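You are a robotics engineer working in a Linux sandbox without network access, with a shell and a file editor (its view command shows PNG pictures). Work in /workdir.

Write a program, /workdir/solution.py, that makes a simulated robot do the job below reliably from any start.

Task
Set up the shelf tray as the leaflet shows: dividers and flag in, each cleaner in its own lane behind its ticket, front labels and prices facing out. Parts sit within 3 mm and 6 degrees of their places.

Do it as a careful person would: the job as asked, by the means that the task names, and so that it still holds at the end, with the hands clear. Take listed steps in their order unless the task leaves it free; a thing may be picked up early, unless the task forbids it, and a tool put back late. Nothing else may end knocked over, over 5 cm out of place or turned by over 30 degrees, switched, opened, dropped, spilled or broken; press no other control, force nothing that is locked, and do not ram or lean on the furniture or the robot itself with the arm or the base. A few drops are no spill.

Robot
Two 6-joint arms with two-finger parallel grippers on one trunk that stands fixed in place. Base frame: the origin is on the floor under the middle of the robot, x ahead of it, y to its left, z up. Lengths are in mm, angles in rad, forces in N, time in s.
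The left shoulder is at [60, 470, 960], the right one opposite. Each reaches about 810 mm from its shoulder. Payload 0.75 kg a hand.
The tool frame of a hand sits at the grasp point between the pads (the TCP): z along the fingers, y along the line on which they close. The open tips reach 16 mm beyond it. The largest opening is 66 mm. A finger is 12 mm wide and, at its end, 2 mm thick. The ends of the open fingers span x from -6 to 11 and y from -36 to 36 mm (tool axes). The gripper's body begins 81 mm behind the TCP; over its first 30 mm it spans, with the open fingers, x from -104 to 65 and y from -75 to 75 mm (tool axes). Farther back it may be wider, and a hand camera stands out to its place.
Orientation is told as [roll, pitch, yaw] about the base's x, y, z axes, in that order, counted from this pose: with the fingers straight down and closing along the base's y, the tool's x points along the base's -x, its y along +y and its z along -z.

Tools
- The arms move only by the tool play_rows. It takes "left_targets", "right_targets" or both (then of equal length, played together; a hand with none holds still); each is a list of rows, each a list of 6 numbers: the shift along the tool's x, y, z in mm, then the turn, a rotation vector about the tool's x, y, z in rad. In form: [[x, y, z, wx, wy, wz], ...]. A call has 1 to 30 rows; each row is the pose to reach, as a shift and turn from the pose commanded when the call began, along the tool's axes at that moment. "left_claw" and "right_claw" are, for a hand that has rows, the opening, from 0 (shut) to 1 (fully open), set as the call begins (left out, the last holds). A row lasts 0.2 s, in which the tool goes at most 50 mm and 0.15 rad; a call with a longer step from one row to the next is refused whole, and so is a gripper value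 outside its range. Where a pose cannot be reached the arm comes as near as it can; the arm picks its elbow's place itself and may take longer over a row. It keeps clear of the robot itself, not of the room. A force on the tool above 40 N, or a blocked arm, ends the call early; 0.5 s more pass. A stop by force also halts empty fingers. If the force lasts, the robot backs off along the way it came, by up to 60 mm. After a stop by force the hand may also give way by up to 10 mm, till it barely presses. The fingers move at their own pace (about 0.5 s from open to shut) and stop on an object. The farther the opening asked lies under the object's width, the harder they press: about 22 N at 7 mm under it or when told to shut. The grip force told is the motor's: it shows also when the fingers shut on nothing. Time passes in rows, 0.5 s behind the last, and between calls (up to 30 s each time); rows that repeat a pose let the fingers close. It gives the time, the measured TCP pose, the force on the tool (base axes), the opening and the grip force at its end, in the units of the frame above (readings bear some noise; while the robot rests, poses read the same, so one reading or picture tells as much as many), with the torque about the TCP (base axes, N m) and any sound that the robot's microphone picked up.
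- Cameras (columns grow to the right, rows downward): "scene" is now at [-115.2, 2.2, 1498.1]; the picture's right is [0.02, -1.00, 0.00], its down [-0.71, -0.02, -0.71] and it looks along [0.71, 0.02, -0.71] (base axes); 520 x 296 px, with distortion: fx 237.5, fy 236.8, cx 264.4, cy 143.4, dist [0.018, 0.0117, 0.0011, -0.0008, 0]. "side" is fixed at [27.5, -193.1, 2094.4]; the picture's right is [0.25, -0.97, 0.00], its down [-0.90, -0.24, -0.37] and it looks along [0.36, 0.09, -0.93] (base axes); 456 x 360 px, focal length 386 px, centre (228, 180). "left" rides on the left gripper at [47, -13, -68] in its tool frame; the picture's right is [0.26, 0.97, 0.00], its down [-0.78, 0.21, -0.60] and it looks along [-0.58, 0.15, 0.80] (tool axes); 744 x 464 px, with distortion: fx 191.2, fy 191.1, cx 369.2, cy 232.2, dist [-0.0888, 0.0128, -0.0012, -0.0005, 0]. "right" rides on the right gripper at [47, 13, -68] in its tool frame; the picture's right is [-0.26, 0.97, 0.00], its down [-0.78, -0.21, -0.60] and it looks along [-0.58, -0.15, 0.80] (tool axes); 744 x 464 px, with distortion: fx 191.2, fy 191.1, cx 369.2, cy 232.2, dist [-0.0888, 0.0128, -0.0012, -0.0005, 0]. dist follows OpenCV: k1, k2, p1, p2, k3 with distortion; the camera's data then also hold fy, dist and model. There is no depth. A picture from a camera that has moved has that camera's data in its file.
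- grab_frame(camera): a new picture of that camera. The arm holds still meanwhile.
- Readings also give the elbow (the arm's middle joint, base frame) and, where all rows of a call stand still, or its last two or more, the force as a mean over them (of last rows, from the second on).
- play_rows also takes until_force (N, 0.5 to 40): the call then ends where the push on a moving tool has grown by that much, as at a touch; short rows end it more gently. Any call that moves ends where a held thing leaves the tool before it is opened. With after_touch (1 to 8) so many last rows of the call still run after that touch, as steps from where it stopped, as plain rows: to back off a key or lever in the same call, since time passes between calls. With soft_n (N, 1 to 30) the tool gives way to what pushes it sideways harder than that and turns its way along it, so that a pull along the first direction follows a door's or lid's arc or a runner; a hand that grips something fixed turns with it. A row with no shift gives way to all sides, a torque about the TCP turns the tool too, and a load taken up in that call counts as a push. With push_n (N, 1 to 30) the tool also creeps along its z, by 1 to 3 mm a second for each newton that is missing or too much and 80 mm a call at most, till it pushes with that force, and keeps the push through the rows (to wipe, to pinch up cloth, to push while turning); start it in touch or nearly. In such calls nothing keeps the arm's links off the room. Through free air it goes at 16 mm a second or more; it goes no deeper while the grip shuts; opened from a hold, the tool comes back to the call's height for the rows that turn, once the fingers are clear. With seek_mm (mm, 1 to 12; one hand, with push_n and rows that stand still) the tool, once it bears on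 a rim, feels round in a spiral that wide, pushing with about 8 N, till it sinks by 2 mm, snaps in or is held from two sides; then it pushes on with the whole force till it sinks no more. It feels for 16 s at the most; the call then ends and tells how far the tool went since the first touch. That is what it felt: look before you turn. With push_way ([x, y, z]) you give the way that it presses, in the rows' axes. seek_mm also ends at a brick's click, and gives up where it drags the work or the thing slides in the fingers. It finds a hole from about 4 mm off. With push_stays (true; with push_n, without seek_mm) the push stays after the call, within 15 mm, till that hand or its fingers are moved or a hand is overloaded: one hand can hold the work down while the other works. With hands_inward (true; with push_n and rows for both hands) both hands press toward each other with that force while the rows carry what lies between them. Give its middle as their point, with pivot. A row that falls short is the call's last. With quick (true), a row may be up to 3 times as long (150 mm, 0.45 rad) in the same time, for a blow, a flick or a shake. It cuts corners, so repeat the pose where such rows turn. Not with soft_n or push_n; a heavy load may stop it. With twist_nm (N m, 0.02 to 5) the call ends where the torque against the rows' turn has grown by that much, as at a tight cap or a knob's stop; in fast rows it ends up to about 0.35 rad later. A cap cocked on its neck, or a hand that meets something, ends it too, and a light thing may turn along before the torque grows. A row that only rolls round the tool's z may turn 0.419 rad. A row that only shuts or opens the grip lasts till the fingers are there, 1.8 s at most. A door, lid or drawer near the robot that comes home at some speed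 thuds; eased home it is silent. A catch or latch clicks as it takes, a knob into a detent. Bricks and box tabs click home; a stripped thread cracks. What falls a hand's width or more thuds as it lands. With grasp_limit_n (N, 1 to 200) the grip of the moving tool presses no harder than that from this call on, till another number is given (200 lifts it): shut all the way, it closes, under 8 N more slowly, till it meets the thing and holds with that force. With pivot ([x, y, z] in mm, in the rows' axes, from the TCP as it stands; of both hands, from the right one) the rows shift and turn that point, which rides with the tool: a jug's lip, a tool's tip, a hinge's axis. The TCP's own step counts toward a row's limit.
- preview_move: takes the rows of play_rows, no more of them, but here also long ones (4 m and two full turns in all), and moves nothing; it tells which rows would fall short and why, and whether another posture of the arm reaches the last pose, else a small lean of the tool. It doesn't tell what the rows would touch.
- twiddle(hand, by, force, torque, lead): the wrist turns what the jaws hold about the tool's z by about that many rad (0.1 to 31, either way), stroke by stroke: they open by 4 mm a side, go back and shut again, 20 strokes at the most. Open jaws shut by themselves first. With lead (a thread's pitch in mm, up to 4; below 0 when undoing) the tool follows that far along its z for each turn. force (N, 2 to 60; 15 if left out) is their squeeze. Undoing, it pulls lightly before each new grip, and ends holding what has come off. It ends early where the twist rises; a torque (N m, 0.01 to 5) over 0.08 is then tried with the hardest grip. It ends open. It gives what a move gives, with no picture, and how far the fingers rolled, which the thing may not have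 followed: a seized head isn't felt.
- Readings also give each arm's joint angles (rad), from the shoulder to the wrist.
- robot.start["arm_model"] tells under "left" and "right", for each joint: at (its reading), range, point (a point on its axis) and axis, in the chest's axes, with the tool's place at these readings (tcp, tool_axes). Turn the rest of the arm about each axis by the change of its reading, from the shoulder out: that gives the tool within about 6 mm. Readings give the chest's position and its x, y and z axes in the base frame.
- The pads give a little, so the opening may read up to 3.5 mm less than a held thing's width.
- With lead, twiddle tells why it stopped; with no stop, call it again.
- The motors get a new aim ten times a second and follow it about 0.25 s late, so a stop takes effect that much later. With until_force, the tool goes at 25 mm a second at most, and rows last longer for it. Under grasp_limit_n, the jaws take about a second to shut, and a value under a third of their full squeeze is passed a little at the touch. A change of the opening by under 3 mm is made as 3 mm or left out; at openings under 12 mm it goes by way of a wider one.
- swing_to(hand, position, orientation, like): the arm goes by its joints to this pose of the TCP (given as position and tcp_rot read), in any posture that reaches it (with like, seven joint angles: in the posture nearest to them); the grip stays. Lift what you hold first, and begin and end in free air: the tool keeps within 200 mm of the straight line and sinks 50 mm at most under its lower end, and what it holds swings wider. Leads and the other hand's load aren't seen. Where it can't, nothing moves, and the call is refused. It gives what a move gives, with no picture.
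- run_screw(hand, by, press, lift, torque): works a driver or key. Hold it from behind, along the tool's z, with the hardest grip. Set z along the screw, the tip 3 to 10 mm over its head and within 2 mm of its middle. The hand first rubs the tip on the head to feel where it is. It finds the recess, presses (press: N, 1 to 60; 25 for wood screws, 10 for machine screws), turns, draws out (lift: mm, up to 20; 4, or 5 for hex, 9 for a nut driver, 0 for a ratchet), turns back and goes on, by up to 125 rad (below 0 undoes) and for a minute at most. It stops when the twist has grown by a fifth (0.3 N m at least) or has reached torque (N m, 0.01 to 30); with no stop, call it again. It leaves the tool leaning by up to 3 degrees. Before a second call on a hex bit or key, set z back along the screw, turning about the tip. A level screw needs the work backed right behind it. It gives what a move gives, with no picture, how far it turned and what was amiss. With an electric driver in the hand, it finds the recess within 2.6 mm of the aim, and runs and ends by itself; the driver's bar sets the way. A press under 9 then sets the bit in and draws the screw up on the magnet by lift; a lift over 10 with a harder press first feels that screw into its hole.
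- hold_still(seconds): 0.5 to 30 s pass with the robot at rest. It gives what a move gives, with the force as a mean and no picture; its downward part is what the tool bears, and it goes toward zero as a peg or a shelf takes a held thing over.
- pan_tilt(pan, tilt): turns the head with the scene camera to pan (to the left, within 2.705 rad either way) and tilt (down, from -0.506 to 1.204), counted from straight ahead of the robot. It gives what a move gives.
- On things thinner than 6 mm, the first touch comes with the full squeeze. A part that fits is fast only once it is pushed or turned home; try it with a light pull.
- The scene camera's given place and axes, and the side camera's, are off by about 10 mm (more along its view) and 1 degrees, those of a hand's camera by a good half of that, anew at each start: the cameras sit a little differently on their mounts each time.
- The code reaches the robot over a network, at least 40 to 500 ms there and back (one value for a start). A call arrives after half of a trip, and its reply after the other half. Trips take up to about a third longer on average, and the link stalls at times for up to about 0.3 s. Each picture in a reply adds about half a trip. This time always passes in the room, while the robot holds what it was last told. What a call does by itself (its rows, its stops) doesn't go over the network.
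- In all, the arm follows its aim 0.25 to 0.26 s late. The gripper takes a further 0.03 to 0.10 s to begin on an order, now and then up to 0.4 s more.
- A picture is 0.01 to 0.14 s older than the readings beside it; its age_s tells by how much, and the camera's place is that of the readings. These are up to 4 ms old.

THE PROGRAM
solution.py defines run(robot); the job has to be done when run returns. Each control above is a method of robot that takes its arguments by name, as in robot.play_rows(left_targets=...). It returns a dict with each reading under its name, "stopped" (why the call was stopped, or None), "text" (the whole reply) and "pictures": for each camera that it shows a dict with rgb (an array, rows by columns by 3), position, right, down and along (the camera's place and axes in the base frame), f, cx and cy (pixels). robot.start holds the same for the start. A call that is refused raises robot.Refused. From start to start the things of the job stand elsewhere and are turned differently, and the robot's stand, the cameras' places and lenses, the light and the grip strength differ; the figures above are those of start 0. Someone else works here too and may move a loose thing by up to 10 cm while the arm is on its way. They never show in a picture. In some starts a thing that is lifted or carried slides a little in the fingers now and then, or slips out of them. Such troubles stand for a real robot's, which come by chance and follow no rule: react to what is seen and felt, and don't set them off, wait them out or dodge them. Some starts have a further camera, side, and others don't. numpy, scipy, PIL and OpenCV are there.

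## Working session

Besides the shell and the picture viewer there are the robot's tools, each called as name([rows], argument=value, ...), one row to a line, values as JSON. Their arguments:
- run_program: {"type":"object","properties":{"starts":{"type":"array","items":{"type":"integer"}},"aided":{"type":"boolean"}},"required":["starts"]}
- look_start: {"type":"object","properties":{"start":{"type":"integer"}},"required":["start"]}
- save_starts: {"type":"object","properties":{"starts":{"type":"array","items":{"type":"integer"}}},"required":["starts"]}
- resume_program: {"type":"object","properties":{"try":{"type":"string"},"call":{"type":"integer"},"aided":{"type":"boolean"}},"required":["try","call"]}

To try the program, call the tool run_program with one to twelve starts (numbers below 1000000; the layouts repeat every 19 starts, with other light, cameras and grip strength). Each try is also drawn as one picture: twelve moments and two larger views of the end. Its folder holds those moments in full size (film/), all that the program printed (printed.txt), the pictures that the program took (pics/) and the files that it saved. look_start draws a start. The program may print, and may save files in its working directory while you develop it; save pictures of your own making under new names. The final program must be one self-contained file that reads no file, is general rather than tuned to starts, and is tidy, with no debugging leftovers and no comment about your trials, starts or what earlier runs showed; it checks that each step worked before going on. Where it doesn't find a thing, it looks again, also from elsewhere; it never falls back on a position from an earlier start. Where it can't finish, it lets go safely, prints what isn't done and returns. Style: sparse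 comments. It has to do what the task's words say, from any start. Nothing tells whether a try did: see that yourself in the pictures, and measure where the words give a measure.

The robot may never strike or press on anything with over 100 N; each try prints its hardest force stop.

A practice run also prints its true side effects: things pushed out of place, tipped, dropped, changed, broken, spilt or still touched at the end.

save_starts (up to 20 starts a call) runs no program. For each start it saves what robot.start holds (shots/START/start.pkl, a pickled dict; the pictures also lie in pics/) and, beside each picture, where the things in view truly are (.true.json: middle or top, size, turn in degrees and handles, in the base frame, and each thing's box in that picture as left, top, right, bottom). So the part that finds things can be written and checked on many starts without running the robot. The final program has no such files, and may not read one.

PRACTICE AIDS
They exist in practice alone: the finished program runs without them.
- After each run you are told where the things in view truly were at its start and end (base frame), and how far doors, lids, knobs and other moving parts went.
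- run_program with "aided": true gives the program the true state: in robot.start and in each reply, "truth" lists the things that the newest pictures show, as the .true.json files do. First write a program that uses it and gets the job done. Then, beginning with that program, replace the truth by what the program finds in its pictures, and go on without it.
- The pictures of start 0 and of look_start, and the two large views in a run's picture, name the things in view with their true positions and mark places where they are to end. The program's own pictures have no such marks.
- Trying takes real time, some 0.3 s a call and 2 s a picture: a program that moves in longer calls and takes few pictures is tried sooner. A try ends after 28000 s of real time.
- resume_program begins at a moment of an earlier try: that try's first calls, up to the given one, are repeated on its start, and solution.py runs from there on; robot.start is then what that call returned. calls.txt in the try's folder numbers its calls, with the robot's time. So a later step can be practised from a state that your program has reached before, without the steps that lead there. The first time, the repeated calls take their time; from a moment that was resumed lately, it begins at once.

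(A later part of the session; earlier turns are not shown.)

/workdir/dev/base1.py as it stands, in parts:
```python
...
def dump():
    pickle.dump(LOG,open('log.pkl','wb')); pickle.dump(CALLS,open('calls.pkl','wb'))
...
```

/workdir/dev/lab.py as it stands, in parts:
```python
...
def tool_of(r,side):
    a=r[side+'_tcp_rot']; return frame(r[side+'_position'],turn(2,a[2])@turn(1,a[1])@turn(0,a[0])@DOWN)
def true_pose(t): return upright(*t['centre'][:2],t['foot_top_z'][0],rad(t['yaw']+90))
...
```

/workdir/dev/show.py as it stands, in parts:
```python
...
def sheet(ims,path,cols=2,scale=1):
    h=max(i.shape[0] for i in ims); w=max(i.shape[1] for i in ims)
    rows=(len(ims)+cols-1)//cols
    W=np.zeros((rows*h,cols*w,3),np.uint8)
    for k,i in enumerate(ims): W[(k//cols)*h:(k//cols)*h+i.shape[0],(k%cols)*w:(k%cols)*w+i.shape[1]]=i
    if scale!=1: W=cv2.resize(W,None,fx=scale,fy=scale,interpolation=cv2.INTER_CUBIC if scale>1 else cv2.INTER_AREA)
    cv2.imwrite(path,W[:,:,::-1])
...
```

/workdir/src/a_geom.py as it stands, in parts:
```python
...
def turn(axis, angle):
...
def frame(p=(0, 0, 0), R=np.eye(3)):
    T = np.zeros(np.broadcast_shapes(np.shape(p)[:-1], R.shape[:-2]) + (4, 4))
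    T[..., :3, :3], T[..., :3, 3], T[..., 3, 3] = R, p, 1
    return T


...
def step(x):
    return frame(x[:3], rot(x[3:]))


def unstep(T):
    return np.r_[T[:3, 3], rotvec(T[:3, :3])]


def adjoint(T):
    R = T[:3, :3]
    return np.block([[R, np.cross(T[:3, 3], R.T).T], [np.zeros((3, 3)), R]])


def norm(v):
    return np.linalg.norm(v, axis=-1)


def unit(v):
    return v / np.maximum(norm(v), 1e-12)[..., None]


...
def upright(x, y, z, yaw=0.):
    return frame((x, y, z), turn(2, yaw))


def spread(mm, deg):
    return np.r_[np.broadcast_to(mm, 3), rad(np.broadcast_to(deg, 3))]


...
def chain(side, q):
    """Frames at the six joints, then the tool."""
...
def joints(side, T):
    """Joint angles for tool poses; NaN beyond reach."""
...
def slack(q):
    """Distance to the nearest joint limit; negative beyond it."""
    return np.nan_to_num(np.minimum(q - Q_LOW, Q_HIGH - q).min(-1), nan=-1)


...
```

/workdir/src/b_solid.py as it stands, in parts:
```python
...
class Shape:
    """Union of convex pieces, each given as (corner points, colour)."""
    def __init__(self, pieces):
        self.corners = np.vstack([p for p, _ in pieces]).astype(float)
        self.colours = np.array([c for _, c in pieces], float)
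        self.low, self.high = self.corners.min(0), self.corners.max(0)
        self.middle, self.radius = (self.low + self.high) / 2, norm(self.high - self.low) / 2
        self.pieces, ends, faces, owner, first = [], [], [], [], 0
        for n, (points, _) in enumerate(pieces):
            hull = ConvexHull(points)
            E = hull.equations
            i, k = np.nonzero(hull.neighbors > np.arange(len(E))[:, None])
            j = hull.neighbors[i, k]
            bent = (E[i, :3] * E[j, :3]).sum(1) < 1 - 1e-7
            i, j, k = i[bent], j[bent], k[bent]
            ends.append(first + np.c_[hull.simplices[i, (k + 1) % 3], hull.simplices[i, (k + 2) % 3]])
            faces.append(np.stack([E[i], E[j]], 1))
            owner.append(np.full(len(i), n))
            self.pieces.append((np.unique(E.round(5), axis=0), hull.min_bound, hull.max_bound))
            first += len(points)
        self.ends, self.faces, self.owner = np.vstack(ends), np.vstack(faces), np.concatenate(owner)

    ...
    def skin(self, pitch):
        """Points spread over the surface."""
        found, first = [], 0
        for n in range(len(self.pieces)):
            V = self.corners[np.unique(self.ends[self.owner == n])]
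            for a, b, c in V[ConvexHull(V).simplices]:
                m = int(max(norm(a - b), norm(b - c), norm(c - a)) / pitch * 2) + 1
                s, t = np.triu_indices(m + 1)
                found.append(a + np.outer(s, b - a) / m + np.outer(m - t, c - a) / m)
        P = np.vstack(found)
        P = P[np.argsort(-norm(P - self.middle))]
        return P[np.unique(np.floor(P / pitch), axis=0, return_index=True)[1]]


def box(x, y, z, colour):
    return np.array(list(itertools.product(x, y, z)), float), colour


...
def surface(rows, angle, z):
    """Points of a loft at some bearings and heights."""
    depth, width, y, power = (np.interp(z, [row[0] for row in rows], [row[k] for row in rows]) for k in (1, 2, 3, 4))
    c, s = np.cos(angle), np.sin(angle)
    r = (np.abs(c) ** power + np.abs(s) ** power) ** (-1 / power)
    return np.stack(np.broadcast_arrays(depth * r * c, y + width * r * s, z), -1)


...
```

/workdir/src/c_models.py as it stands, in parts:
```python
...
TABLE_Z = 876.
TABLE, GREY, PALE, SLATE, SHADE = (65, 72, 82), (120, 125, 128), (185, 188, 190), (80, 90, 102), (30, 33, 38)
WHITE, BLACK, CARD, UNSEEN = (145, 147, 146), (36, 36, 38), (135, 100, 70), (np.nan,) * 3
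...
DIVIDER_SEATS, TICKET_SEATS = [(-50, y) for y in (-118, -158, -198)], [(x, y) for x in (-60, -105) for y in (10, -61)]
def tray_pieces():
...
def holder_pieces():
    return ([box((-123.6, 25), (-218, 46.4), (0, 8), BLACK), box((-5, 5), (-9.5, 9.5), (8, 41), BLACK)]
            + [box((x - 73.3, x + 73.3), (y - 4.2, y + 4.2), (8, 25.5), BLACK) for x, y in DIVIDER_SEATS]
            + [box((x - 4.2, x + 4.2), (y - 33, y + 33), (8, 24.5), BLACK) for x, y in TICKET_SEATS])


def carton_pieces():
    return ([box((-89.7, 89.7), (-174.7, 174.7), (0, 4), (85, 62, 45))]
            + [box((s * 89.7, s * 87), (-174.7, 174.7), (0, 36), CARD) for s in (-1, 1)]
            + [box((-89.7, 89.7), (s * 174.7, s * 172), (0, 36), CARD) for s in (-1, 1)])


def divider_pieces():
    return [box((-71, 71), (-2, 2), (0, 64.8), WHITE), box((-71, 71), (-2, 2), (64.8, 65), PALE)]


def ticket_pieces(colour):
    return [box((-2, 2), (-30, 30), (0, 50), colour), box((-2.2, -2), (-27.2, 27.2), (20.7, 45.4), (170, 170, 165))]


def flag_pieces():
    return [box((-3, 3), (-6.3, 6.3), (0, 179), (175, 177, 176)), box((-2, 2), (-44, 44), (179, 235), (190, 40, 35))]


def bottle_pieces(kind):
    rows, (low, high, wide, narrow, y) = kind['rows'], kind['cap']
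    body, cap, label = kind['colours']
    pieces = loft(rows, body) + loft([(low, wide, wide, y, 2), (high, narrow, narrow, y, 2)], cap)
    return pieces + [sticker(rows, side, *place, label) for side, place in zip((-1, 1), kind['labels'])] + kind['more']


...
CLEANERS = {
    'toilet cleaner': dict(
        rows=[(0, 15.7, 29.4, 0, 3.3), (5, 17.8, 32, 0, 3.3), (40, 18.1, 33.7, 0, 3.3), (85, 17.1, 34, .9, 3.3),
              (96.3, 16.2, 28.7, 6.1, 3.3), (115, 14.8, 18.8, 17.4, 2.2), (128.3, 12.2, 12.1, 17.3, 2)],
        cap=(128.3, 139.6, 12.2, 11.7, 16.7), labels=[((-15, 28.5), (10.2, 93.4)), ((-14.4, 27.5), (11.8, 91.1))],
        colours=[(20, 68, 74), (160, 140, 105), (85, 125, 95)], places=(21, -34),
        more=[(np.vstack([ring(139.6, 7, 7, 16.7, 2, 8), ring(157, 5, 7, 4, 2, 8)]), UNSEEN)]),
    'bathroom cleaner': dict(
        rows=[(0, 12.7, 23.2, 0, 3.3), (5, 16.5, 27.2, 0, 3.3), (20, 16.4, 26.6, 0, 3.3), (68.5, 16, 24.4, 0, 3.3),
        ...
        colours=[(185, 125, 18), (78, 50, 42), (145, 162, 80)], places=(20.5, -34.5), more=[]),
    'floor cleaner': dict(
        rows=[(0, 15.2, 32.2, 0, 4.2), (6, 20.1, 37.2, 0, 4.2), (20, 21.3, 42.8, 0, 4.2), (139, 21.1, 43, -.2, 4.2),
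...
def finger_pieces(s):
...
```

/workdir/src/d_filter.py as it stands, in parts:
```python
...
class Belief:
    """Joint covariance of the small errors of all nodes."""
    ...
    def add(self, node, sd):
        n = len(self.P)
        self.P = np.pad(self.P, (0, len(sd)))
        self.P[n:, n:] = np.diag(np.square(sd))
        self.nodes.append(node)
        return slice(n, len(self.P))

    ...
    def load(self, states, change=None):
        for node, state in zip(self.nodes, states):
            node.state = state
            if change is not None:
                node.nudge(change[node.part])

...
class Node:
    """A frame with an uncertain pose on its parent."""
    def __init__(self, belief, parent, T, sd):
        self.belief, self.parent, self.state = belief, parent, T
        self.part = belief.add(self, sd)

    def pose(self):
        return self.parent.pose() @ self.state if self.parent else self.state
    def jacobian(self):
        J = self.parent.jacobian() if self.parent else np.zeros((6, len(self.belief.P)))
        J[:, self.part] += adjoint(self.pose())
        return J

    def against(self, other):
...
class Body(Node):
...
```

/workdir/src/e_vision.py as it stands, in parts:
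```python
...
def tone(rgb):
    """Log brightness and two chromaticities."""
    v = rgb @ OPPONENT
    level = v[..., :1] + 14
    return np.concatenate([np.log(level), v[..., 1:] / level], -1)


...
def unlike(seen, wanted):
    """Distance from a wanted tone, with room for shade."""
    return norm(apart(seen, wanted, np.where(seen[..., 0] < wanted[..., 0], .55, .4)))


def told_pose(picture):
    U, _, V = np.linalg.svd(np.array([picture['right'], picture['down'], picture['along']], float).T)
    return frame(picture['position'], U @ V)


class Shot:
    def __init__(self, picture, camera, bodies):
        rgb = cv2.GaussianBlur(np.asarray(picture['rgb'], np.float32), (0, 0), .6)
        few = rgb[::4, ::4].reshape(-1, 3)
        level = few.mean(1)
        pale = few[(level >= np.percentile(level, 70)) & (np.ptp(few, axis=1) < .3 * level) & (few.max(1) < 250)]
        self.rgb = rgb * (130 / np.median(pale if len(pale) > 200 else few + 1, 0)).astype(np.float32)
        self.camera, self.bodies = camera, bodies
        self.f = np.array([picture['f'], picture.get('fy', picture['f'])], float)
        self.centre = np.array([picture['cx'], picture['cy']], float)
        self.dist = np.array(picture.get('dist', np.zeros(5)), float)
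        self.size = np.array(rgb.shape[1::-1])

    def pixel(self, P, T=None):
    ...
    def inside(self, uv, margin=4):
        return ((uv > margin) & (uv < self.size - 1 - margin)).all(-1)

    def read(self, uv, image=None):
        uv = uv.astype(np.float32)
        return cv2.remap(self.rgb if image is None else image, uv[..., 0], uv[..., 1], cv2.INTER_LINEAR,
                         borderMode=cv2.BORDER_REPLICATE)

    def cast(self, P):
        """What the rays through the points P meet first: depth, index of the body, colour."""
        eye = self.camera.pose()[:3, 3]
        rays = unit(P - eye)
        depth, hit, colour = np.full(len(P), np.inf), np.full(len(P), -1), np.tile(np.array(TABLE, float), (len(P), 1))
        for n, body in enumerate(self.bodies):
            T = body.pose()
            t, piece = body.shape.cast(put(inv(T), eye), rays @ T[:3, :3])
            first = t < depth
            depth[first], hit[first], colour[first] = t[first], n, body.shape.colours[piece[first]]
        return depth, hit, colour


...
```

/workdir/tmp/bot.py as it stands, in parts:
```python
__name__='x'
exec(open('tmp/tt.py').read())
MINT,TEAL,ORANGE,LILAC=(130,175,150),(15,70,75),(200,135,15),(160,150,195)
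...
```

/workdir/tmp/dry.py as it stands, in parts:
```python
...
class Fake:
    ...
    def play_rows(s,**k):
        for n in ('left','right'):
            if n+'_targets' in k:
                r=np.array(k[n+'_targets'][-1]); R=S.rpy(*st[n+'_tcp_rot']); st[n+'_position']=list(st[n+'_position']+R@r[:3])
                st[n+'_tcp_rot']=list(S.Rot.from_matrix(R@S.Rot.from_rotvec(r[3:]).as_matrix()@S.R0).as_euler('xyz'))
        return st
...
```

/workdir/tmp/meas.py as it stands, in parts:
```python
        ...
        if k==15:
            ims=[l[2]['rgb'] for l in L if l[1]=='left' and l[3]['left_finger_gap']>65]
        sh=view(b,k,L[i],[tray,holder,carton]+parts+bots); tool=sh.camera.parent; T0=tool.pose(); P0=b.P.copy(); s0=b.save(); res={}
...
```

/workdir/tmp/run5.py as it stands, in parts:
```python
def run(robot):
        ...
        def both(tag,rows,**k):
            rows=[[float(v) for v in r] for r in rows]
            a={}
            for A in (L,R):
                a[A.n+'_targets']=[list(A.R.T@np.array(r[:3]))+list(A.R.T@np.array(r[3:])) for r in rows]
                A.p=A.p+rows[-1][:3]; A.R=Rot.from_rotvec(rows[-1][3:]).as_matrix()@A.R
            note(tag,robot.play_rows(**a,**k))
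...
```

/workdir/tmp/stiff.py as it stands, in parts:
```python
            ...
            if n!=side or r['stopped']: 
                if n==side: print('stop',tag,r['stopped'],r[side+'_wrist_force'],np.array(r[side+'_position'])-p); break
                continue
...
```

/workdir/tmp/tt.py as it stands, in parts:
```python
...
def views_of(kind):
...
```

View /workdir/tmp/a.png

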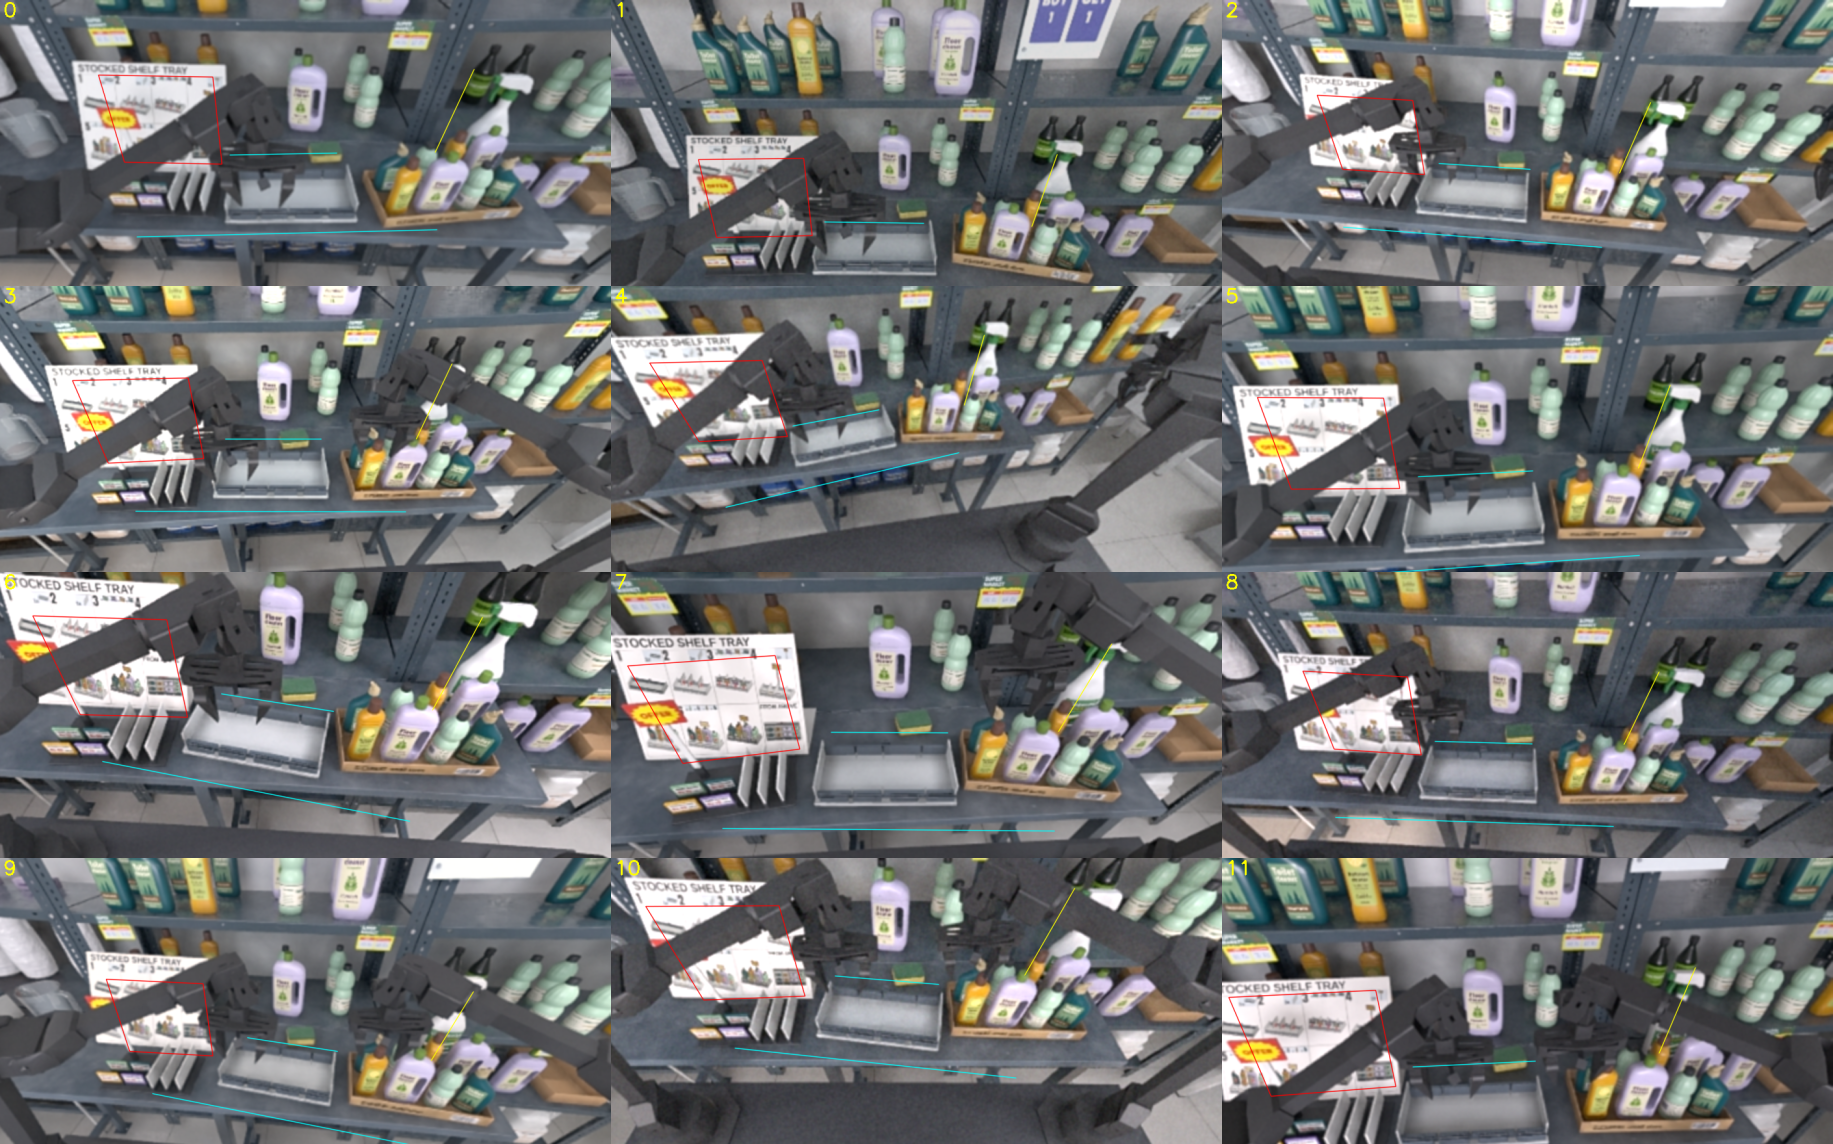

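```bash
cd /workdir
python3 - <<'E'
import re
p='src/d_filter.py'; s=open(p).read()
s=s.replace("""        self.part = belief.add(self, sd)

    def pose""","""        self.part = belief.add(self, sd) if belief else None

    def pose""")
s=s.replace("""        J[:, self.part] += adjoint(self.pose())
        return J
""","""        J[:, self.part] += adjoint(self.pose())
        return J
""")
open(p,'w').write(s)
p='src/e_vision.py'; s=open(p).read()
s=s.replace("""        self.size = np.array(rgb.shape[1::-1])
""","""        self.size, self.blind = np.array(rgb.shape[1::-1]), np.zeros(rgb.shape[:2], np.uint8)
""")
s=s.replace("""    def cast(self, P):
        \"\"\"What""","""    def mask(self, body):
        \"\"\"Marks the pixels that a part of the robot covers.\"\"\"
        for points in body.shape.hulls:
            uv = self.pixel(put(body.pose(), points))
            if (uv > -999).all(1).sum() > 2:
                cv2.fillConvexPoly(self.blind, cv2.convexHull(uv[(uv > -999).all(1)].astype(np.int32)), 1)

    def cast(self, P):
        \"\"\"What""")
open(p,'w').write(s)
p='src/b_solid.py'; s=open(p).read()
s=s.replace("""        self.corners = np.vstack([p for p, _ in pieces]).astype(float)
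""","""        self.hulls = [np.asarray(p, float) for p, _ in pieces]
        self.corners = np.vstack(self.hulls)
""")
s=s.replace("""        found, first = [], 0
        for n in range(len(self.pieces)):
            V = self.corners[np.unique(self.ends[self.owner == n])]
            for a""","""        found = []
        for V in self.hulls:
            for a""")
open(p,'w').write(s)
p='src/c_models.py'; s=open(p).read()
s+='''

def hand_pieces():
    return [box((-30, 30), (-75, 75), (-111, -78), UNSEEN), box((-104, -20), (-25, 25), (-135, -81), UNSEEN),
            box((20, 65), (-30, 30), (-111, -81), UNSEEN), box((35, 60), (-26, 26), (-81, -60), UNSEEN),
            box((-32, 32), (-35, 35), (-200, -111), UNSEEN)]
'''
open(p,'w').write(s)
E
cat > src/f_search.py <<'E'


# ---------------------------------------------------------------- search

def probes(root, bodies, toward, pitch):
    """Points of some bodies that face a direction, in the root's axes, and their colours."""
    poses = [inv(root.pose()) @ body.pose() for body in bodies]
    P = np.vstack([put(T, body.shape.corners) for T, body in zip(poses, bodies)])
    eye, across = P.mean(0) + 3000 * unit(toward), np.linalg.svd(toward[None])[2][1:]
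    flat = (P - P.mean(0)) @ across.T
    u, v = np.meshgrid(*(np.arange(a + pitch / 2, b, pitch) for a, b in zip(flat.min(0), flat.max(0))))
    rays = unit(P.mean(0) + np.c_[u.ravel(), v.ravel()] @ across - eye)
    depth, colour = np.full(len(rays), np.inf), np.full((len(rays), 3), np.nan)
    for T, body in zip(poses, bodies):
        t, piece = body.shape.cast(put(inv(T), eye), rays @ T[:3, :3])
        first = t < depth
        depth[first], colour[first] = t[first], body.shape.colours[piece[first]]
    seen = np.isfinite(colour[:, 0])
    return eye + rays[seen] * depth[seen, None], colour[seen]


def search(shots, groups, middle, reach, yaws, cell, count):
    """Upright poses at which groups of (points, colour, rival colour, weight) look more like colour than rival."""
    pad = int(max(norm(points[:, :2]).max() for points, *_ in groups) / cell) + 2
    nx, ny = (int(2 * r / cell) + 1 for r in reach)
    x, y = (m - r + cell * np.arange(-pad, n + pad) for m, r, n in zip(middle, reach, (nx, ny)))
    total, layers = np.zeros((len(yaws), nx, ny), np.float32), {}
    for points, colour, rival, weight in groups:
        wanted, votes = tone(np.array([colour, rival], np.float32)), {}
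        for point in points:
            level = round(point[2] / 6) * 6
            if level not in layers:
                P = np.stack(np.broadcast_arrays(x[:, None], y, middle[2] + level), -1).reshape(-1, 3)
                pixels = [shot.pixel(P).reshape(len(x), len(y), 2) for shot in shots]
                layers[level] = [(tone(shot.read(uv)), shot.inside(uv, 0) & (shot.read(uv, shot.blind) == 0))
                                 for shot, uv in zip(shots, pixels)]
            if level not in votes:
                votes[level] = sum(free * (np.exp(-unlike(seen, wanted[0]) ** 2 / 2) - np.exp(-unlike(seen, wanted[1]) ** 2 / 2))
                                   for seen, free in layers[level]).astype(np.float32) * (weight / len(points) / len(shots))
            for layer, (i, j) in zip(total, pad + np.rint((turn(2, yaws) @ point)[:, :2] / cell).astype(int)):
                layer += votes[level][i:i + nx, j:j + ny]
    best, found = total.max(0), []
    for _ in range(count):
        i, j = np.unravel_index(best.argmax(), best.shape)
        found.append((best[i, j], upright(x[i + pad], y[j + pad], middle[2], yaws[total[:, i, j].argmax()])))
        best[np.hypot(x[pad:-pad, None] - x[i + pad], y[pad:-pad] - y[j + pad]) < 30] = -9
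    return found


def by_colour(points, colours, most=40):
    groups = []
    for colour in np.unique(colours, axis=0):
        P = points[(colours == colour).all(1)]
        groups.append((P[RNG.permutation(len(P))[:most]], colour, TABLE, np.sqrt(len(P))))
    return [(P, colour, rival, weight / sum(g[3] for g in groups)) for P, colour, rival, weight in groups]
E
cat > dev/w.py <<'E'
# truth helpers + model world for tests
exec(open('/workdir/dev/lab.py').read())
def things(i):
    out=[]
    for f in sorted(glob.glob(f'/workdir/shots/{i%19}/pics/*.true.json')):
        for t in json.load(open(f))['things']:
            if not any(t['name']==o['name'] and t['centre']==o['centre'] for o in out): out.append(t)
    return out
CART=upright(46.2,-32.1,0,rad(5))
PACK=[(1,-8,94,11),(2,0,0,0),(3,8,-90.6,75),(0,15.5,-166,-19),(0,78,97.2,177),(3,85.4,12.4,-35),(1,91.5,-58.2,85),(2,100.6,-145.3,12.4)]
SEAT=dict(teal=(-60,-61),yellow=(-105,10),purple=(-105,-61),green=(-60,10))
def truths(k):
    T=things(k); get=lambda n:[t for t in T if n in t['name']]
    f=get('flag')[0]; J=true_pose(min(get('jug'),key=lambda t:t['centre'][0]))@frame((0,0,-4))
    return true_pose(get('tray')[0]),upright(*f['centre'][:2],876,rad(f['yaw']+90)),J@CART,[(list(CLEANERS)[n],J@upright(x,y,4,rad(a))) for n,x,y,a in PACK]
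def off(A,B):
    d=unstep(inv(A)@B); return np.r_[d[:3],np.degrees(d[3:])].round(1)
E
cat > tmp/det1.py <<'E'
exec(open('dev/w.py').read())
S=dict(tray=Shape(tray_pieces()),holder=Shape(holder_pieces()),carton=Shape(carton_pieces()),div=Shape(divider_pieces()),flag=Shape(flag_pieces()),tick=Shape(ticket_pieces(WHITE)))
pics=[(k,pickle.load(open(f'shots/{k}/start.pkl','rb'))['pictures']['scene']) for k in range(19)]+[(k,load(f'runs/007_start{k}/log.pkl')[0][2]) for k in (5,7,12)]
for k,p in pics:
    b=Belief(); cam=Node(b,None,told_pose(p),spread((8,8,14),1)); tr,ho,ca,bots=truths(k)
    tray=Body(b,'tray',S['tray']); holder=Body(b,'holder',S['holder']); carton=Body(b,'carton',S['carton'])
    parts=[Body(b,'d',S['div'],holder,frame((x,y,8))) for x,y in DIVIDER_SEATS]+[Body(b,'f',S['flag'],holder,frame((0,0,8)))]+[Body(b,'t',S['tick'],holder,frame((x,y,8))) for x,y in TICKET_SEATS]
    out=[]; t0=time.time()
    for root,group,true,y0 in ((tray,[tray],tr,0),(holder,[holder]+parts,ho,350),(carton,[carton],ca,-350)):
        sh=Shot(p,cam,group); mid=np.array([440,y0,TABLE_Z])
        G=by_colour(*probes(root,group,cam.pose()[:3,3]-mid,5))
        lo,hi=root.shape.low-18,root.shape.high+18
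        halo=np.array([(lo[0],y,0) for y in np.linspace(lo[1],hi[1],14)]+[(x,y,0) for x in np.linspace(lo[0],0,4) for y in (lo[1],hi[1])])
        if root is carton: G=[(np.array([(-89.7,y,z) for y in np.linspace(-170,170,18) for z in (8,28)]),CARD,TABLE,1)]
        G.append((halo,TABLE,max(G,key=lambda g:g[3])[1] if root is not holder else WHITE,.5))
        F=search([sh],G,mid,(200,400),rad(np.arange(-21,22,3)),5,3)
        e=[norm(T[:2,3]-true[:2,3]) for s,T in F]; i=int(np.argmin(e))
        out.append(f'{root.name} #{i} {off(true,F[i][1])[[0,1,5]]} '+' '.join(f'{s:.2f}' for s,_ in F))
    print(k,' | '.join(out),f'{time.time()-t0:.1f}s')
E
OMP_NUM_THREADS=1 python3 tmp/det1.py
```

```text
0 tray #0 [-29.7 -12.5   0. ] 0.43 0.39 0.36 | holder #0 [-26. -16.  -3.] 0.56 0.47 0.45 | carton #0 [-32.4  -1.9  -2. ] 0.96 0.85 0.81 0.6s
1 tray #2 [22.9 60.4  1. ] 0.37 0.37 0.37 | holder #0 [27.9 -5.5  2. ] 0.50 0.42 0.40 | carton #1 [28.8  6.2 -1. ] 0.92 0.80 0.76 0.6s
2 tray #0 [-5.  3.  0.] 0.41 0.40 0.39 | holder #1 [ 15. -13. -12.] 0.53 0.43 0.43 | carton #0 [7.8 0.  0. ] 0.97 0.84 0.79 0.6s
3 tray #0 [-26.8  10.2  -5. ] 0.43 0.38 0.37 | holder #0 [-10.  -3.   0.] 0.64 0.47 0.47 | carton #2 [-13.3 -14.5   1. ] 1.02 0.90 0.83 0.6s
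4 tray #1 [-10.9   1.3  -7. ] 0.46 0.46 0.41 | holder #1 [ 0.1 13.  16. ] 0.62 0.52 0.51 | carton #0 [31.8 -9.2 -2. ] 0.87 0.80 0.74 0.6s
5 tray #0 [-14.5  13.5  -2. ] 0.47 0.38 0.37 | holder #0 [-18.9  -3.7   2. ] 0.62 0.45 0.44 | carton #0 [-12.8  14.5   1. ] 0.99 0.86 0.82 0.6s
6 tray #0 [10.6 15.9 -0. ] 0.43 0.39 0.35 | holder #1 [ 12.4 -18.4   1. ] 0.62 0.48 0.46 | carton #0 [15.2  5.  -1. ] 1.11 0.96 0.94 0.7s
7 tray #0 [-8.3  5.6 -3. ] 0.45 0.39 0.39 | holder #0 [-5.   8.7  2. ] 0.81 0.54 0.53 | carton #0 [7.3 4.5 0. ] 1.01 0.98 0.89 0.6s
8 tray #0 [ 5.   1.9 -1. ] 0.43 0.41 0.40 | holder #0 [ 8.3 -7.7  2. ] 0.64 0.51 0.47 | carton #0 [  4.9 -10.4   1. ] 1.01 0.90 0.83 0.7s
9 tray #0 [ 8.3 14.1  4. ] 0.42 0.40 0.37 | holder #2 [18.9 -3.3 -4. ] 0.58 0.46 0.43 | carton #0 [13.6  5.8 -1. ] 0.99 0.86 0.86 0.7s
10 tray #0 [-5.8 -1.8 -1. ] 0.40 0.36 0.35 | holder #0 [10.8 -5.4  1. ] 0.67 0.49 0.47 | carton #0 [-4.8 -4.7 -1. ] 0.98 0.90 0.84 0.7s
11 tray #0 [-16.5  13.4  -1. ] 0.37 0.35 0.35 | holder #0 [-20.   2.   6.] 0.54 0.49 0.44 | carton #0 [-17.5  11.7  -2. ] 0.92 0.80 0.71 0.6s
12 tray #0 [-3.4  7.8 -0. ] 0.43 0.39 0.38 | holder #0 [-4.4 -6.8  0. ] 0.65 0.43 0.42 | carton #0 [ 3.8 -0.2  1. ] 1.05 0.98 0.86 0.7s
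13 tray #0 [-10.8  41.6   3. ] 0.36 0.33 0.30 | holder #1 [-14.1   3.8  -2. ] 0.55 0.42 0.40 | carton #2 [-9.4 -1.2  1. ] 0.89 0.81 0.73 0.7s
14 tray #0 [-6.9 16.5 -1. ] 0.42 0.39 0.39 | holder #0 [-9.9 18.1 -0. ] 0.59 0.42 0.39 | carton #2 [-10.5 -11.4  -1. ] 0.90 0.82 0.76 0.7s
15 tray #1 [-22.    0.2  -7. ] 0.42 0.42 0.40 | holder #0 [-20.3  17.6   4. ] 0.51 0.42 0.42 | carton #2 [-10.2 -10.    0. ] 1.06 0.94 0.90 0.6s
16 tray #0 [12.3 19.8  2. ] 0.48 0.41 0.41 | holder #1 [ 10.7 -15.    1. ] 0.62 0.43 0.43 | carton #2 [ 24.6 -16.4   1. ] 1.04 0.93 0.89 0.7s
17 tray #0 [ 9.2 10.8 -1. ] 0.40 0.37 0.35 | holder #0 [7.8 9.1 1. ] 0.65 0.48 0.44 | carton #0 [ 0.3  6.8 -1. ] 0.88 0.77 0.71 0.7s
18 tray #0 [-15.2  11.7  -2. ] 0.47 0.46 0.43 | holder #0 [-15.   7.   3.] 0.57 0.49 0.48 | carton #0 [-9.6 11.4  0. ] 1.06 0.92 0.82 0.6s
5 tray #0 [-14.5  13.5  -2. ] 0.41 0.37 0.36 | holder #0 [-13.9  -3.5   2. ] 0.67 0.51 0.50 | carton #0 [-12.8   9.5   1. ] 1.03 0.93 0.84 0.6s
7 tray #0 [ 1.4 11.1 -0. ] 0.48 0.43 0.40 | holder #0 [-5.   8.7  2. ] 0.74 0.50 0.49 | carton #0 [6.5 9.5 0. ] 0.99 0.94 0.87 0.6s
12 tray #0 [-8.4  7.6 -0. ] 0.46 0.41 0.39 | holder #0 [-4.4 -6.8  0. ] 0.71 0.55 0.48 | carton #0 [-0.3 10.2  1. ] 1.03 0.90 0.80 0.7s
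```

```bash
cd /workdir && cat > src/g_arm.py <<'E'


# ---------------------------------------------------------------- arms

OPEN, PINCH, WANDER = 66., np.array([3.5, 0, 8]), spread(.8, .25)
FINGERS, HAND = {s: Shape(finger_pieces(s)) for s in (-1, 1)}, Shape(hand_pieces())
FINGER_SKIN, HAND_SKIN = {s: shape.skin(9) for s, shape in FINGERS.items()}, HAND.skin(18)
BALLS = np.array([(0, 0, -5, 38), (0, 35, -45, 35), (0, -35, -45, 35), (0, 50, -93, 42), (0, -50, -93, 42),
                  (45, 0, -85, 35), (-70, 0, -108, 48), (0, 0, -150, 45)], float)


class Stuck(Exception):
    pass


def reading(reply, side):
    roll, pitch, yaw = reply[side + '_tcp_rot']
    return frame(reply[side + '_position'], turn(2, yaw) @ turn(1, pitch) @ turn(0, roll) @ DOWN)


def finger_skin(gap):
    return np.vstack([P + (0, s * gap / 2, 0) for s, P in FINGER_SKIN.items()])


def strides(T):
    """Length of each step of a path of poses, with a turn counted at 300 mm a radian."""
    D = np.diff(T, axis=-3)
    return np.maximum(norm(D[..., :3, 3]), 212 * np.sqrt((D[..., :3, :3] ** 2).sum((-1, -2))))


class Arm(Node):
    """The true tool frame: the motors' reading with offsets of the joints and the tool, and a wander that fades."""

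    def __init__(self, belief, robot, side):
        super().__init__(belief, None, np.zeros(18), np.r_[rad([1.3, 1.1, 1.1, 2.5, 1.6, 3]), spread((2, 2, 2.5), .3), WANDER])
        self.robot, self.side, self.held, self.memo = robot, side, None, (None, None, None)
        self.note(robot.start)
        self.aim, self.sag, self.play = self.q, np.zeros(6), rad([.55, 1.1, .85, .7, .45, .85])
        self.mount = inv(reading(robot.start, side)) @ told_pose(robot.start['pictures'][side])
        self.camera = Node(belief, self, self.mount, spread((4.6, 3.1, 5.8), .45))

    def note(self, reply):
        self.q, self.gap = joints(self.side, reading(reply, self.side)), reply[self.side + '_finger_gap']

    def offset(self):
        return step(self.state[6:12] + self.state[12:])

    def tool(self, q):
        return chain(self.side, q + self.state[:6])[-1] @ self.offset()

    def angles(self, T):
        return joints(self.side, T @ inv(self.offset())) - self.state[:6]

    def pose(self):
        if self.memo[0] is not self.state or self.memo[1] is not self.q:
            self.memo = self.state, self.q, self.tool(self.q)
        return self.memo[2]

    def jacobian(self):
        J, own = np.zeros((6, len(self.belief.P))), adjoint(self.pose())
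        screws = [adjoint(T)[:, 3 + axis] for T, axis in zip(chain(self.side, self.q + self.state[:6]), AXES)]
        J[:, self.part] = np.hstack([np.transpose(screws), own, own])
        return J

    def nudge(self, x):
        self.state = self.state + x

    def fade(self, travel):
        keep, i = np.exp(-travel / 300), np.arange(self.part.stop - 6, self.part.stop)
        P = self.belief.P
        P[i] *= keep
        P[:, i] *= keep
        P[i, i] += (1 - keep ** 2) * WANDER ** 2
        self.state = self.state * np.r_[np.ones(12), np.full(6, keep)]

    def balls(self, q):
        """Centres and radii of balls that cover the arm and what it holds."""
        frames, own = chain(self.side, q + self.state[:6]), BALLS
        if self.held:
            own = np.vstack([own, np.c_[put(self.held.state, self.held.balls[:, :3]), self.held.balls[:, 3]]])
        links = [put(frames[k], np.outer(np.linspace(.2, 1, 5), LINKS[k])) for k in (2, 1)]
        return np.concatenate([put(frames[-1], own[:, :3])] + links, -2), np.r_[own[:, 3], np.full(10, 45.)]

    def solids(self):
        T = self.pose()
        return [Body(None, 'finger', shape, None, T @ frame((0, s * self.gap / 2, 0))) for s, shape in FINGERS.items()]

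    def send(self, aims, **options):
        start = inv(chain(self.side, self.aim)[-1])
        options[self.side + '_targets'] = [unstep(start @ T).tolist() for T in chain(self.side, aims)[-1]]
        reply = self.robot.play_rows(**options)
        self.note(reply)
        whole = not reply['stopped'] and not any('out of reach' in key for key in reply)
        self.aim = aims[-1] if whole else self.q
        return whole

    def grip(self, opening):
        self.send(np.tile(self.aim, (3, 1)), **{self.side + '_claw': float(opening) / OPEN})

    def follow(self, Q, speed, touching=False, **options):
        """Follows closely spaced joint angles, leading each joint by the lag that its friction gives it."""
        before, lead, aims = self.q, self.aim - self.q, [self.aim]
        side_before = np.clip(2 * (lead - self.sag) / self.play, -1, 1)
        for a, b in zip(np.vstack([before, Q]), Q):
            lead = np.clip(lead + 25 * (b - a), self.sag - self.play / 2, self.sag + self.play / 2)
            aims.append(b + lead)
        run = np.r_[0, np.cumsum(strides(chain(self.side, np.array(aims))[-1]) + 1e-6)]
        calls = int(run[-1] / speed / 24) + 1
        n = int(run[-1] / speed / calls) + 3
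        pace = np.cumsum(np.minimum(np.minimum(np.arange(1, n + 1), np.arange(n, 0, -1)), 3))
        whole = True
        for call in range(calls):
            at = (call + np.r_[pace / pace[-1], 1]) * run[-1] / calls
            whole = whole and self.send(np.transpose([np.interp(at, run, a) for a in np.transpose(aims)]), **options)
        travel = strides(self.tool(np.vstack([before, Q]))).sum()
        self.fade(travel + 4)
        if whole and not touching:
            self.learn(2 * (lead - self.sag) / self.play, side_before, self.q - before, travel < 60)
        return whole

    def learn(self, side, side_before, moved, short):
        """Updates the middle and the width of each joint's dead band from the lag that is left."""
        lag, driven = self.aim - self.q, np.abs(side) > .99
        miss = (lag - self.sag) * side - self.play / 2
        slid = driven & ((moved * side > rad(.05)) | (not short))
        turned = driven & short & (side * side_before < -.6)
        self.play = np.clip(self.play + np.where(turned, np.where(slid, .5 * miss, np.maximum(miss, 0)), 0), rad(.15), rad(2.2))
        self.sag = np.where(slid, lag - side * self.play / 2, np.clip(self.sag, lag - self.play / 2, lag + self.play / 2))

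    def line(self, start, end, n):
        d = unstep(inv(start) @ end)
        return self.angles(np.array([start @ step(d * t) for t in np.arange(1, n + 1) / n]))

    def glide(self, T, speed=8, touching=False):
        """Moves the tool straight to T, or as far as the joints allow."""
        Q = self.line(self.pose(), T, int(strides(np.array([self.pose(), T]))[0] / 3) + 6)
        fine = np.cumprod((slack(Q) > -.08) & (np.abs(np.diff(np.vstack([self.q, Q]), axis=0)).max(1) < .3)).astype(bool)
        return bool(fine.any()) and self.follow(Q[fine], speed, touching) and fine.all()


# ---------------------------------------------------------------- routes

class Room:
    """Distance to the nearest thing, up to 60 mm, on a grid. Each thing counts as solid down to the table."""
    CELL, LOW, SIZE = 4., np.array([100., -840, TABLE_Z]), np.array([170, 420, 100])

    def __init__(self, bodies):
        height = np.zeros(self.SIZE[:2], np.float32)
        hulls = [(put(body.pose(), P) - self.LOW) / self.CELL for body in bodies for P in body.shape.hulls]
        for P in sorted(hulls, key=lambda P: P[:, 2].max()):
            outline = cv2.convexHull(np.rint(P[:, 1::-1] * 16).astype(np.int32))
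            cv2.fillConvexPoly(height, outline, float(P[:, 2].max()), cv2.LINE_8, 4)
        flat = np.array([np.minimum(cv2.distanceTransform((height < level - .3).astype(np.uint8), cv2.DIST_L2, 3), 15) ** 2
                         for level in range(self.SIZE[2])], np.uint8).reshape(self.SIZE[2], -1)
        self.squares = flat.copy()
        for k in range(1, 15):
            np.minimum(self.squares[k:], np.minimum(flat[:-k], 255 - k * k) + np.uint8(k * k), out=self.squares[k:])

    def gaps(self, P):
        i = np.clip(((P - self.LOW) / self.CELL + .5).astype(np.int32), 0, self.SIZE - 1)
        return self.squares[i[..., 2], i[..., 0] * self.SIZE[1] + i[..., 1]]

    def clearance(self, arm, Q, points, others=()):
        """How far an arm in the postures Q, with the given points on its tool, is from things and from some balls."""
        centres, radii = arm.balls(Q)
        gap = np.minimum(np.sqrt(self.gaps(put(arm.tool(Q), points)).min(-1), dtype=float) * self.CELL,
                         np.sqrt(self.gaps(centres[..., -10:-5, :]).min(-1), dtype=float) * self.CELL - 30)
        for there, size in others:
            apart_ = norm(centres[..., None, :] - there) - radii[:, None] - size
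            gap = np.minimum(gap, apart_.min((-1, -2)) - 10)
        return gap


def level(arm, Q):
    """Postures with the same wrist points in which the held thing is upright."""
    T = arm.tool(Q)
    up = T[..., :3, :3] @ arm.held.state[:3, 2]
    axis, cos = np.cross(up, UP), up[..., 2]
    K = np.cross(np.eye(3), axis[..., None, :])
    R = (np.eye(3) + K + K @ K / (1.001 + cos[..., None, None])) @ T[..., :3, :3]
    levelled = arm.angles(frame(T[..., :3, 3] + (R[..., 2] - T[..., :3, 2]) * LINKS[5, 2], R)) - Q
    t = np.linspace(0, 1, Q.shape[-2])[:, None]
    return Q + levelled - (1 - t) * levelled[..., :1, :] - t * levelled[..., -1:, :]


def route(arm, goal, room, points, others):
    """Joint angles along the cheapest way to a tool pose: up, back, across, forward and down. None if there is none."""
    def price(Q):
        fine = (slack(Q).min(-1) > -.06) & (np.abs(np.diff(Q, axis=-2)).max((-1, -2)) < .5)
        Q = np.nan_to_num(Q)
        gap, length = room.clearance(arm, Q, points, others), strides(arm.tool(Q))
        cost = (length * (1 + (np.maximum(32 - gap[..., 1:], 0) / 7) ** 2)).sum(-1)
        return np.where(fine, cost + 3000 * np.maximum(least - gap.min(-1), 0), np.inf), gap.min(-1)

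    def legs(T):
        back = -unit(unit((T[:3, 3] - SHOULDER[arm.side]) * (1, 1, 0)) + (1, 0, 0))
        t = np.linspace(0, 2, 17)[:, None]
        Q = np.array([arm.angles(frame(T[:3, 3] + np.minimum(t, 1) * up * UP + np.maximum(t - 1, 0) * away * back, T[:3, :3]))
                      for up in (0, 25, 60, 110, 180) for away in (0, 70, 140)])
        return Q, price(Q)[0]

    def across(a, b, n):
        Q = a[:, None] + np.linspace(0, 1, n)[:, None] * (b - a)[:, None]
        return level(arm, Q) if arm.held else Q

    ends = np.array([arm.q, arm.angles(goal)])
    if slack(ends[1]) < -.06:
        return None
    least = min(12, room.clearance(arm, ends, points, others).min() - 2)
    (A, out), (B, home) = legs(arm.pose()), legs(goal)
    i, j = np.nonzero(np.isfinite(out[:, None] + home))
    bound = out[i] + home[j] + strides(arm.tool(np.stack([A[i, -1], B[j, -1]], 1)))[:, 0]
    best, way = np.inf, None
    for batch in np.array_split(np.argsort(bound), len(bound) // 16 + 1):
        if not len(batch) or bound[batch[0]] > best:
            break
        cost = price(across(A[i[batch], -1], B[j[batch], -1], 30))[0] + out[i[batch]] + home[j[batch]]
        if cost.min() < best:
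            best, way = cost.min(), batch[cost.argmin()]
    if way is None:
        return None
    Q = np.vstack([A[i[way]], across(A[i[way], -1][None], B[j[way], -1][None], 60)[0], B[j[way]][::-1]])
    return Q[1:] if price(Q)[1] > least - 4 else None
E
cat > tmp/tex.py <<'E'
exec(open('tmp/bot.py').read().split("if __name__")[0])
P=pickle.load(open('tmp/poses_bleach.pkl','rb')); print(type(P),len(P)); print(P[0] if isinstance(P,list) else list(P.items())[0])
E
sed -n 1,200p tmp/bot.py | tail -25 | cut -c1-330
```

```text
        k=int(run.split('start')[1]); tool=told_pose(p)@inv(told_mount('left'))
        if run not in errs: errs[run]=Node(b,None,tool,spread(7,2.5)); errs[run].T0=tool
        d=inv(errs[run].T0)@tool; moved=norm(d[:3,3])>2
        tn=Node(b,errs[run],d,spread(4,1.5) if moved else spread(.7,.2)); cam=Node(b,tn,MOUNTS[k,'left'],spread(0,0))
        fs=[Body(b,'f',F[j],tn,frame((0,s*33,0))) for j,s in enumerate((-1,1))]
        R=tool_of(last,'right')[:3,:3]; up=-R[:,2]; R=rot(np.cross(UP,up))@turn(2,rad(t['yaw']+90))
        body=Body(b,'b',shape,None,frame(t['centre'],R)@frame((0,0,-HGT[kind]/2)),spread(0,0)); body.loosen(spread(.6,(3,3,.6)),(0,0,HGT[kind]/2))
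        views.append((Shot(p,cam,fs+[body]),[body]))
    return b,views
def show(views,path,n=6):
    ims=[]
    for sh,(body,) in views[::max(1,len(views)//n)][:n]:
        uv=sh.pixel(put(body.pose(),body.shape.corners)); ims.append(crop(overlay(sh,[body],4,pitch=2),uv,6,4,(250,480))[::-1,::-1])
    sheet(ims,path,6)
if len(sys.argv)>1:
    kind=sys.argv[1]; f=f'tmp/th_{kind}.pkl'; th=pickle.load(open(f,'rb')) if os.path.exists(f) and 'new' not in sys.argv else TH[kind]
    for a in sys.argv[2:]:
        if '=' in a: k,v=a.split('='); th[k]=float(v)
    b,views=setup(kind,th); P0=b.P.copy(); t0=time.time()
    q=[fit(sh,bs[0],need=.25) for sh,bs in views]; print(np.array(q,float),(time.time()-t0)/len(q))
    b.P=P0
    th.pop('ly',0); free=[k for k in th if not (k in ('y0','y1','y2') or k in('z0','z1','z2') or k=='c1' and kind!='toilet')]
    psd={k:(.4 if k[0]=='p' else 2.5) for k in free}
    ba(b,views,MAKE[kind],th,free,psd=psd); pickle.dump(th,open(f,'wb')); show(views,f'tmp/s_{kind}.png')
    pickle.dump([(sh.camera.pose(),bs[0].pose()) for sh,bs in views],open(f'tmp/poses_{kind}.pkl','wb'))
```

```bash
cd /workdir && cat > tmp/tex.py <<'E'
__name__='x'
exec(open('tmp/tt.py').read())
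NAME=dict(bleach='bleach',toilet='toilet cleaner',bath='bathroom cleaner',jug='floor cleaner'); ims=[]; TEX={}
for kind in NAME:
    K=CLEANERS[NAME[kind]]; shape=Shape(bottle_pieces(K)); poses=pickle.load(open(f'tmp/poses_{kind}.pkl','rb')); V=views_of(kind)
    A,Z=np.meshgrid(rad(np.arange(0,360,1.)+90),np.arange(135,5,-.5)); P=surface(K['rows'],A,Z); N=unit(np.cross(surface(K['rows'],A+.01,Z)-P,UP))
    acc=np.zeros(P.shape); W=np.zeros(P.shape[:2])
    for (run,i,p,last,t),(C,T) in zip(V,poses):
        b=Belief(); sh=Shot(p,Node(b,None,C,spread(0,0)),[]); Q=put(T,P.reshape(-1,3)).reshape(P.shape); uv=sh.pixel(Q.reshape(-1,3)).reshape(*P.shape[:2],2)
        cos=(unit(C[:3,3]-Q)*(N@T[:3,:3].T)).sum(-1); w=np.clip(cos-.35,0,1)**4*sh.inside(uv)
        tool=C@inv(MOUNTS[int(run.split('start')[1]),'left'])
        for s in (-1,1): sh.mask(Body(None,'f',FINGERS[s],None,tool@frame((0,s*33,0))))
        w=w*(sh.read(uv,cv2.dilate(sh.blind,np.ones((9,9))))==0)
        acc+=w[...,None]*sh.read(uv); W+=w
    tex=acc/np.maximum(W,1e-9)[...,None]; TEX[kind]=tex
    ims.append(cv2.resize(np.clip(tex*1.15,0,255).astype(np.uint8),(720,390)))
pickle.dump(TEX,open('tmp/tex.pkl','wb')); sheet(ims,'tmp/a.png',2)
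E
OMP_NUM_THREADS=1 python3 tmp/tex.py
```

```text
(no output)
```

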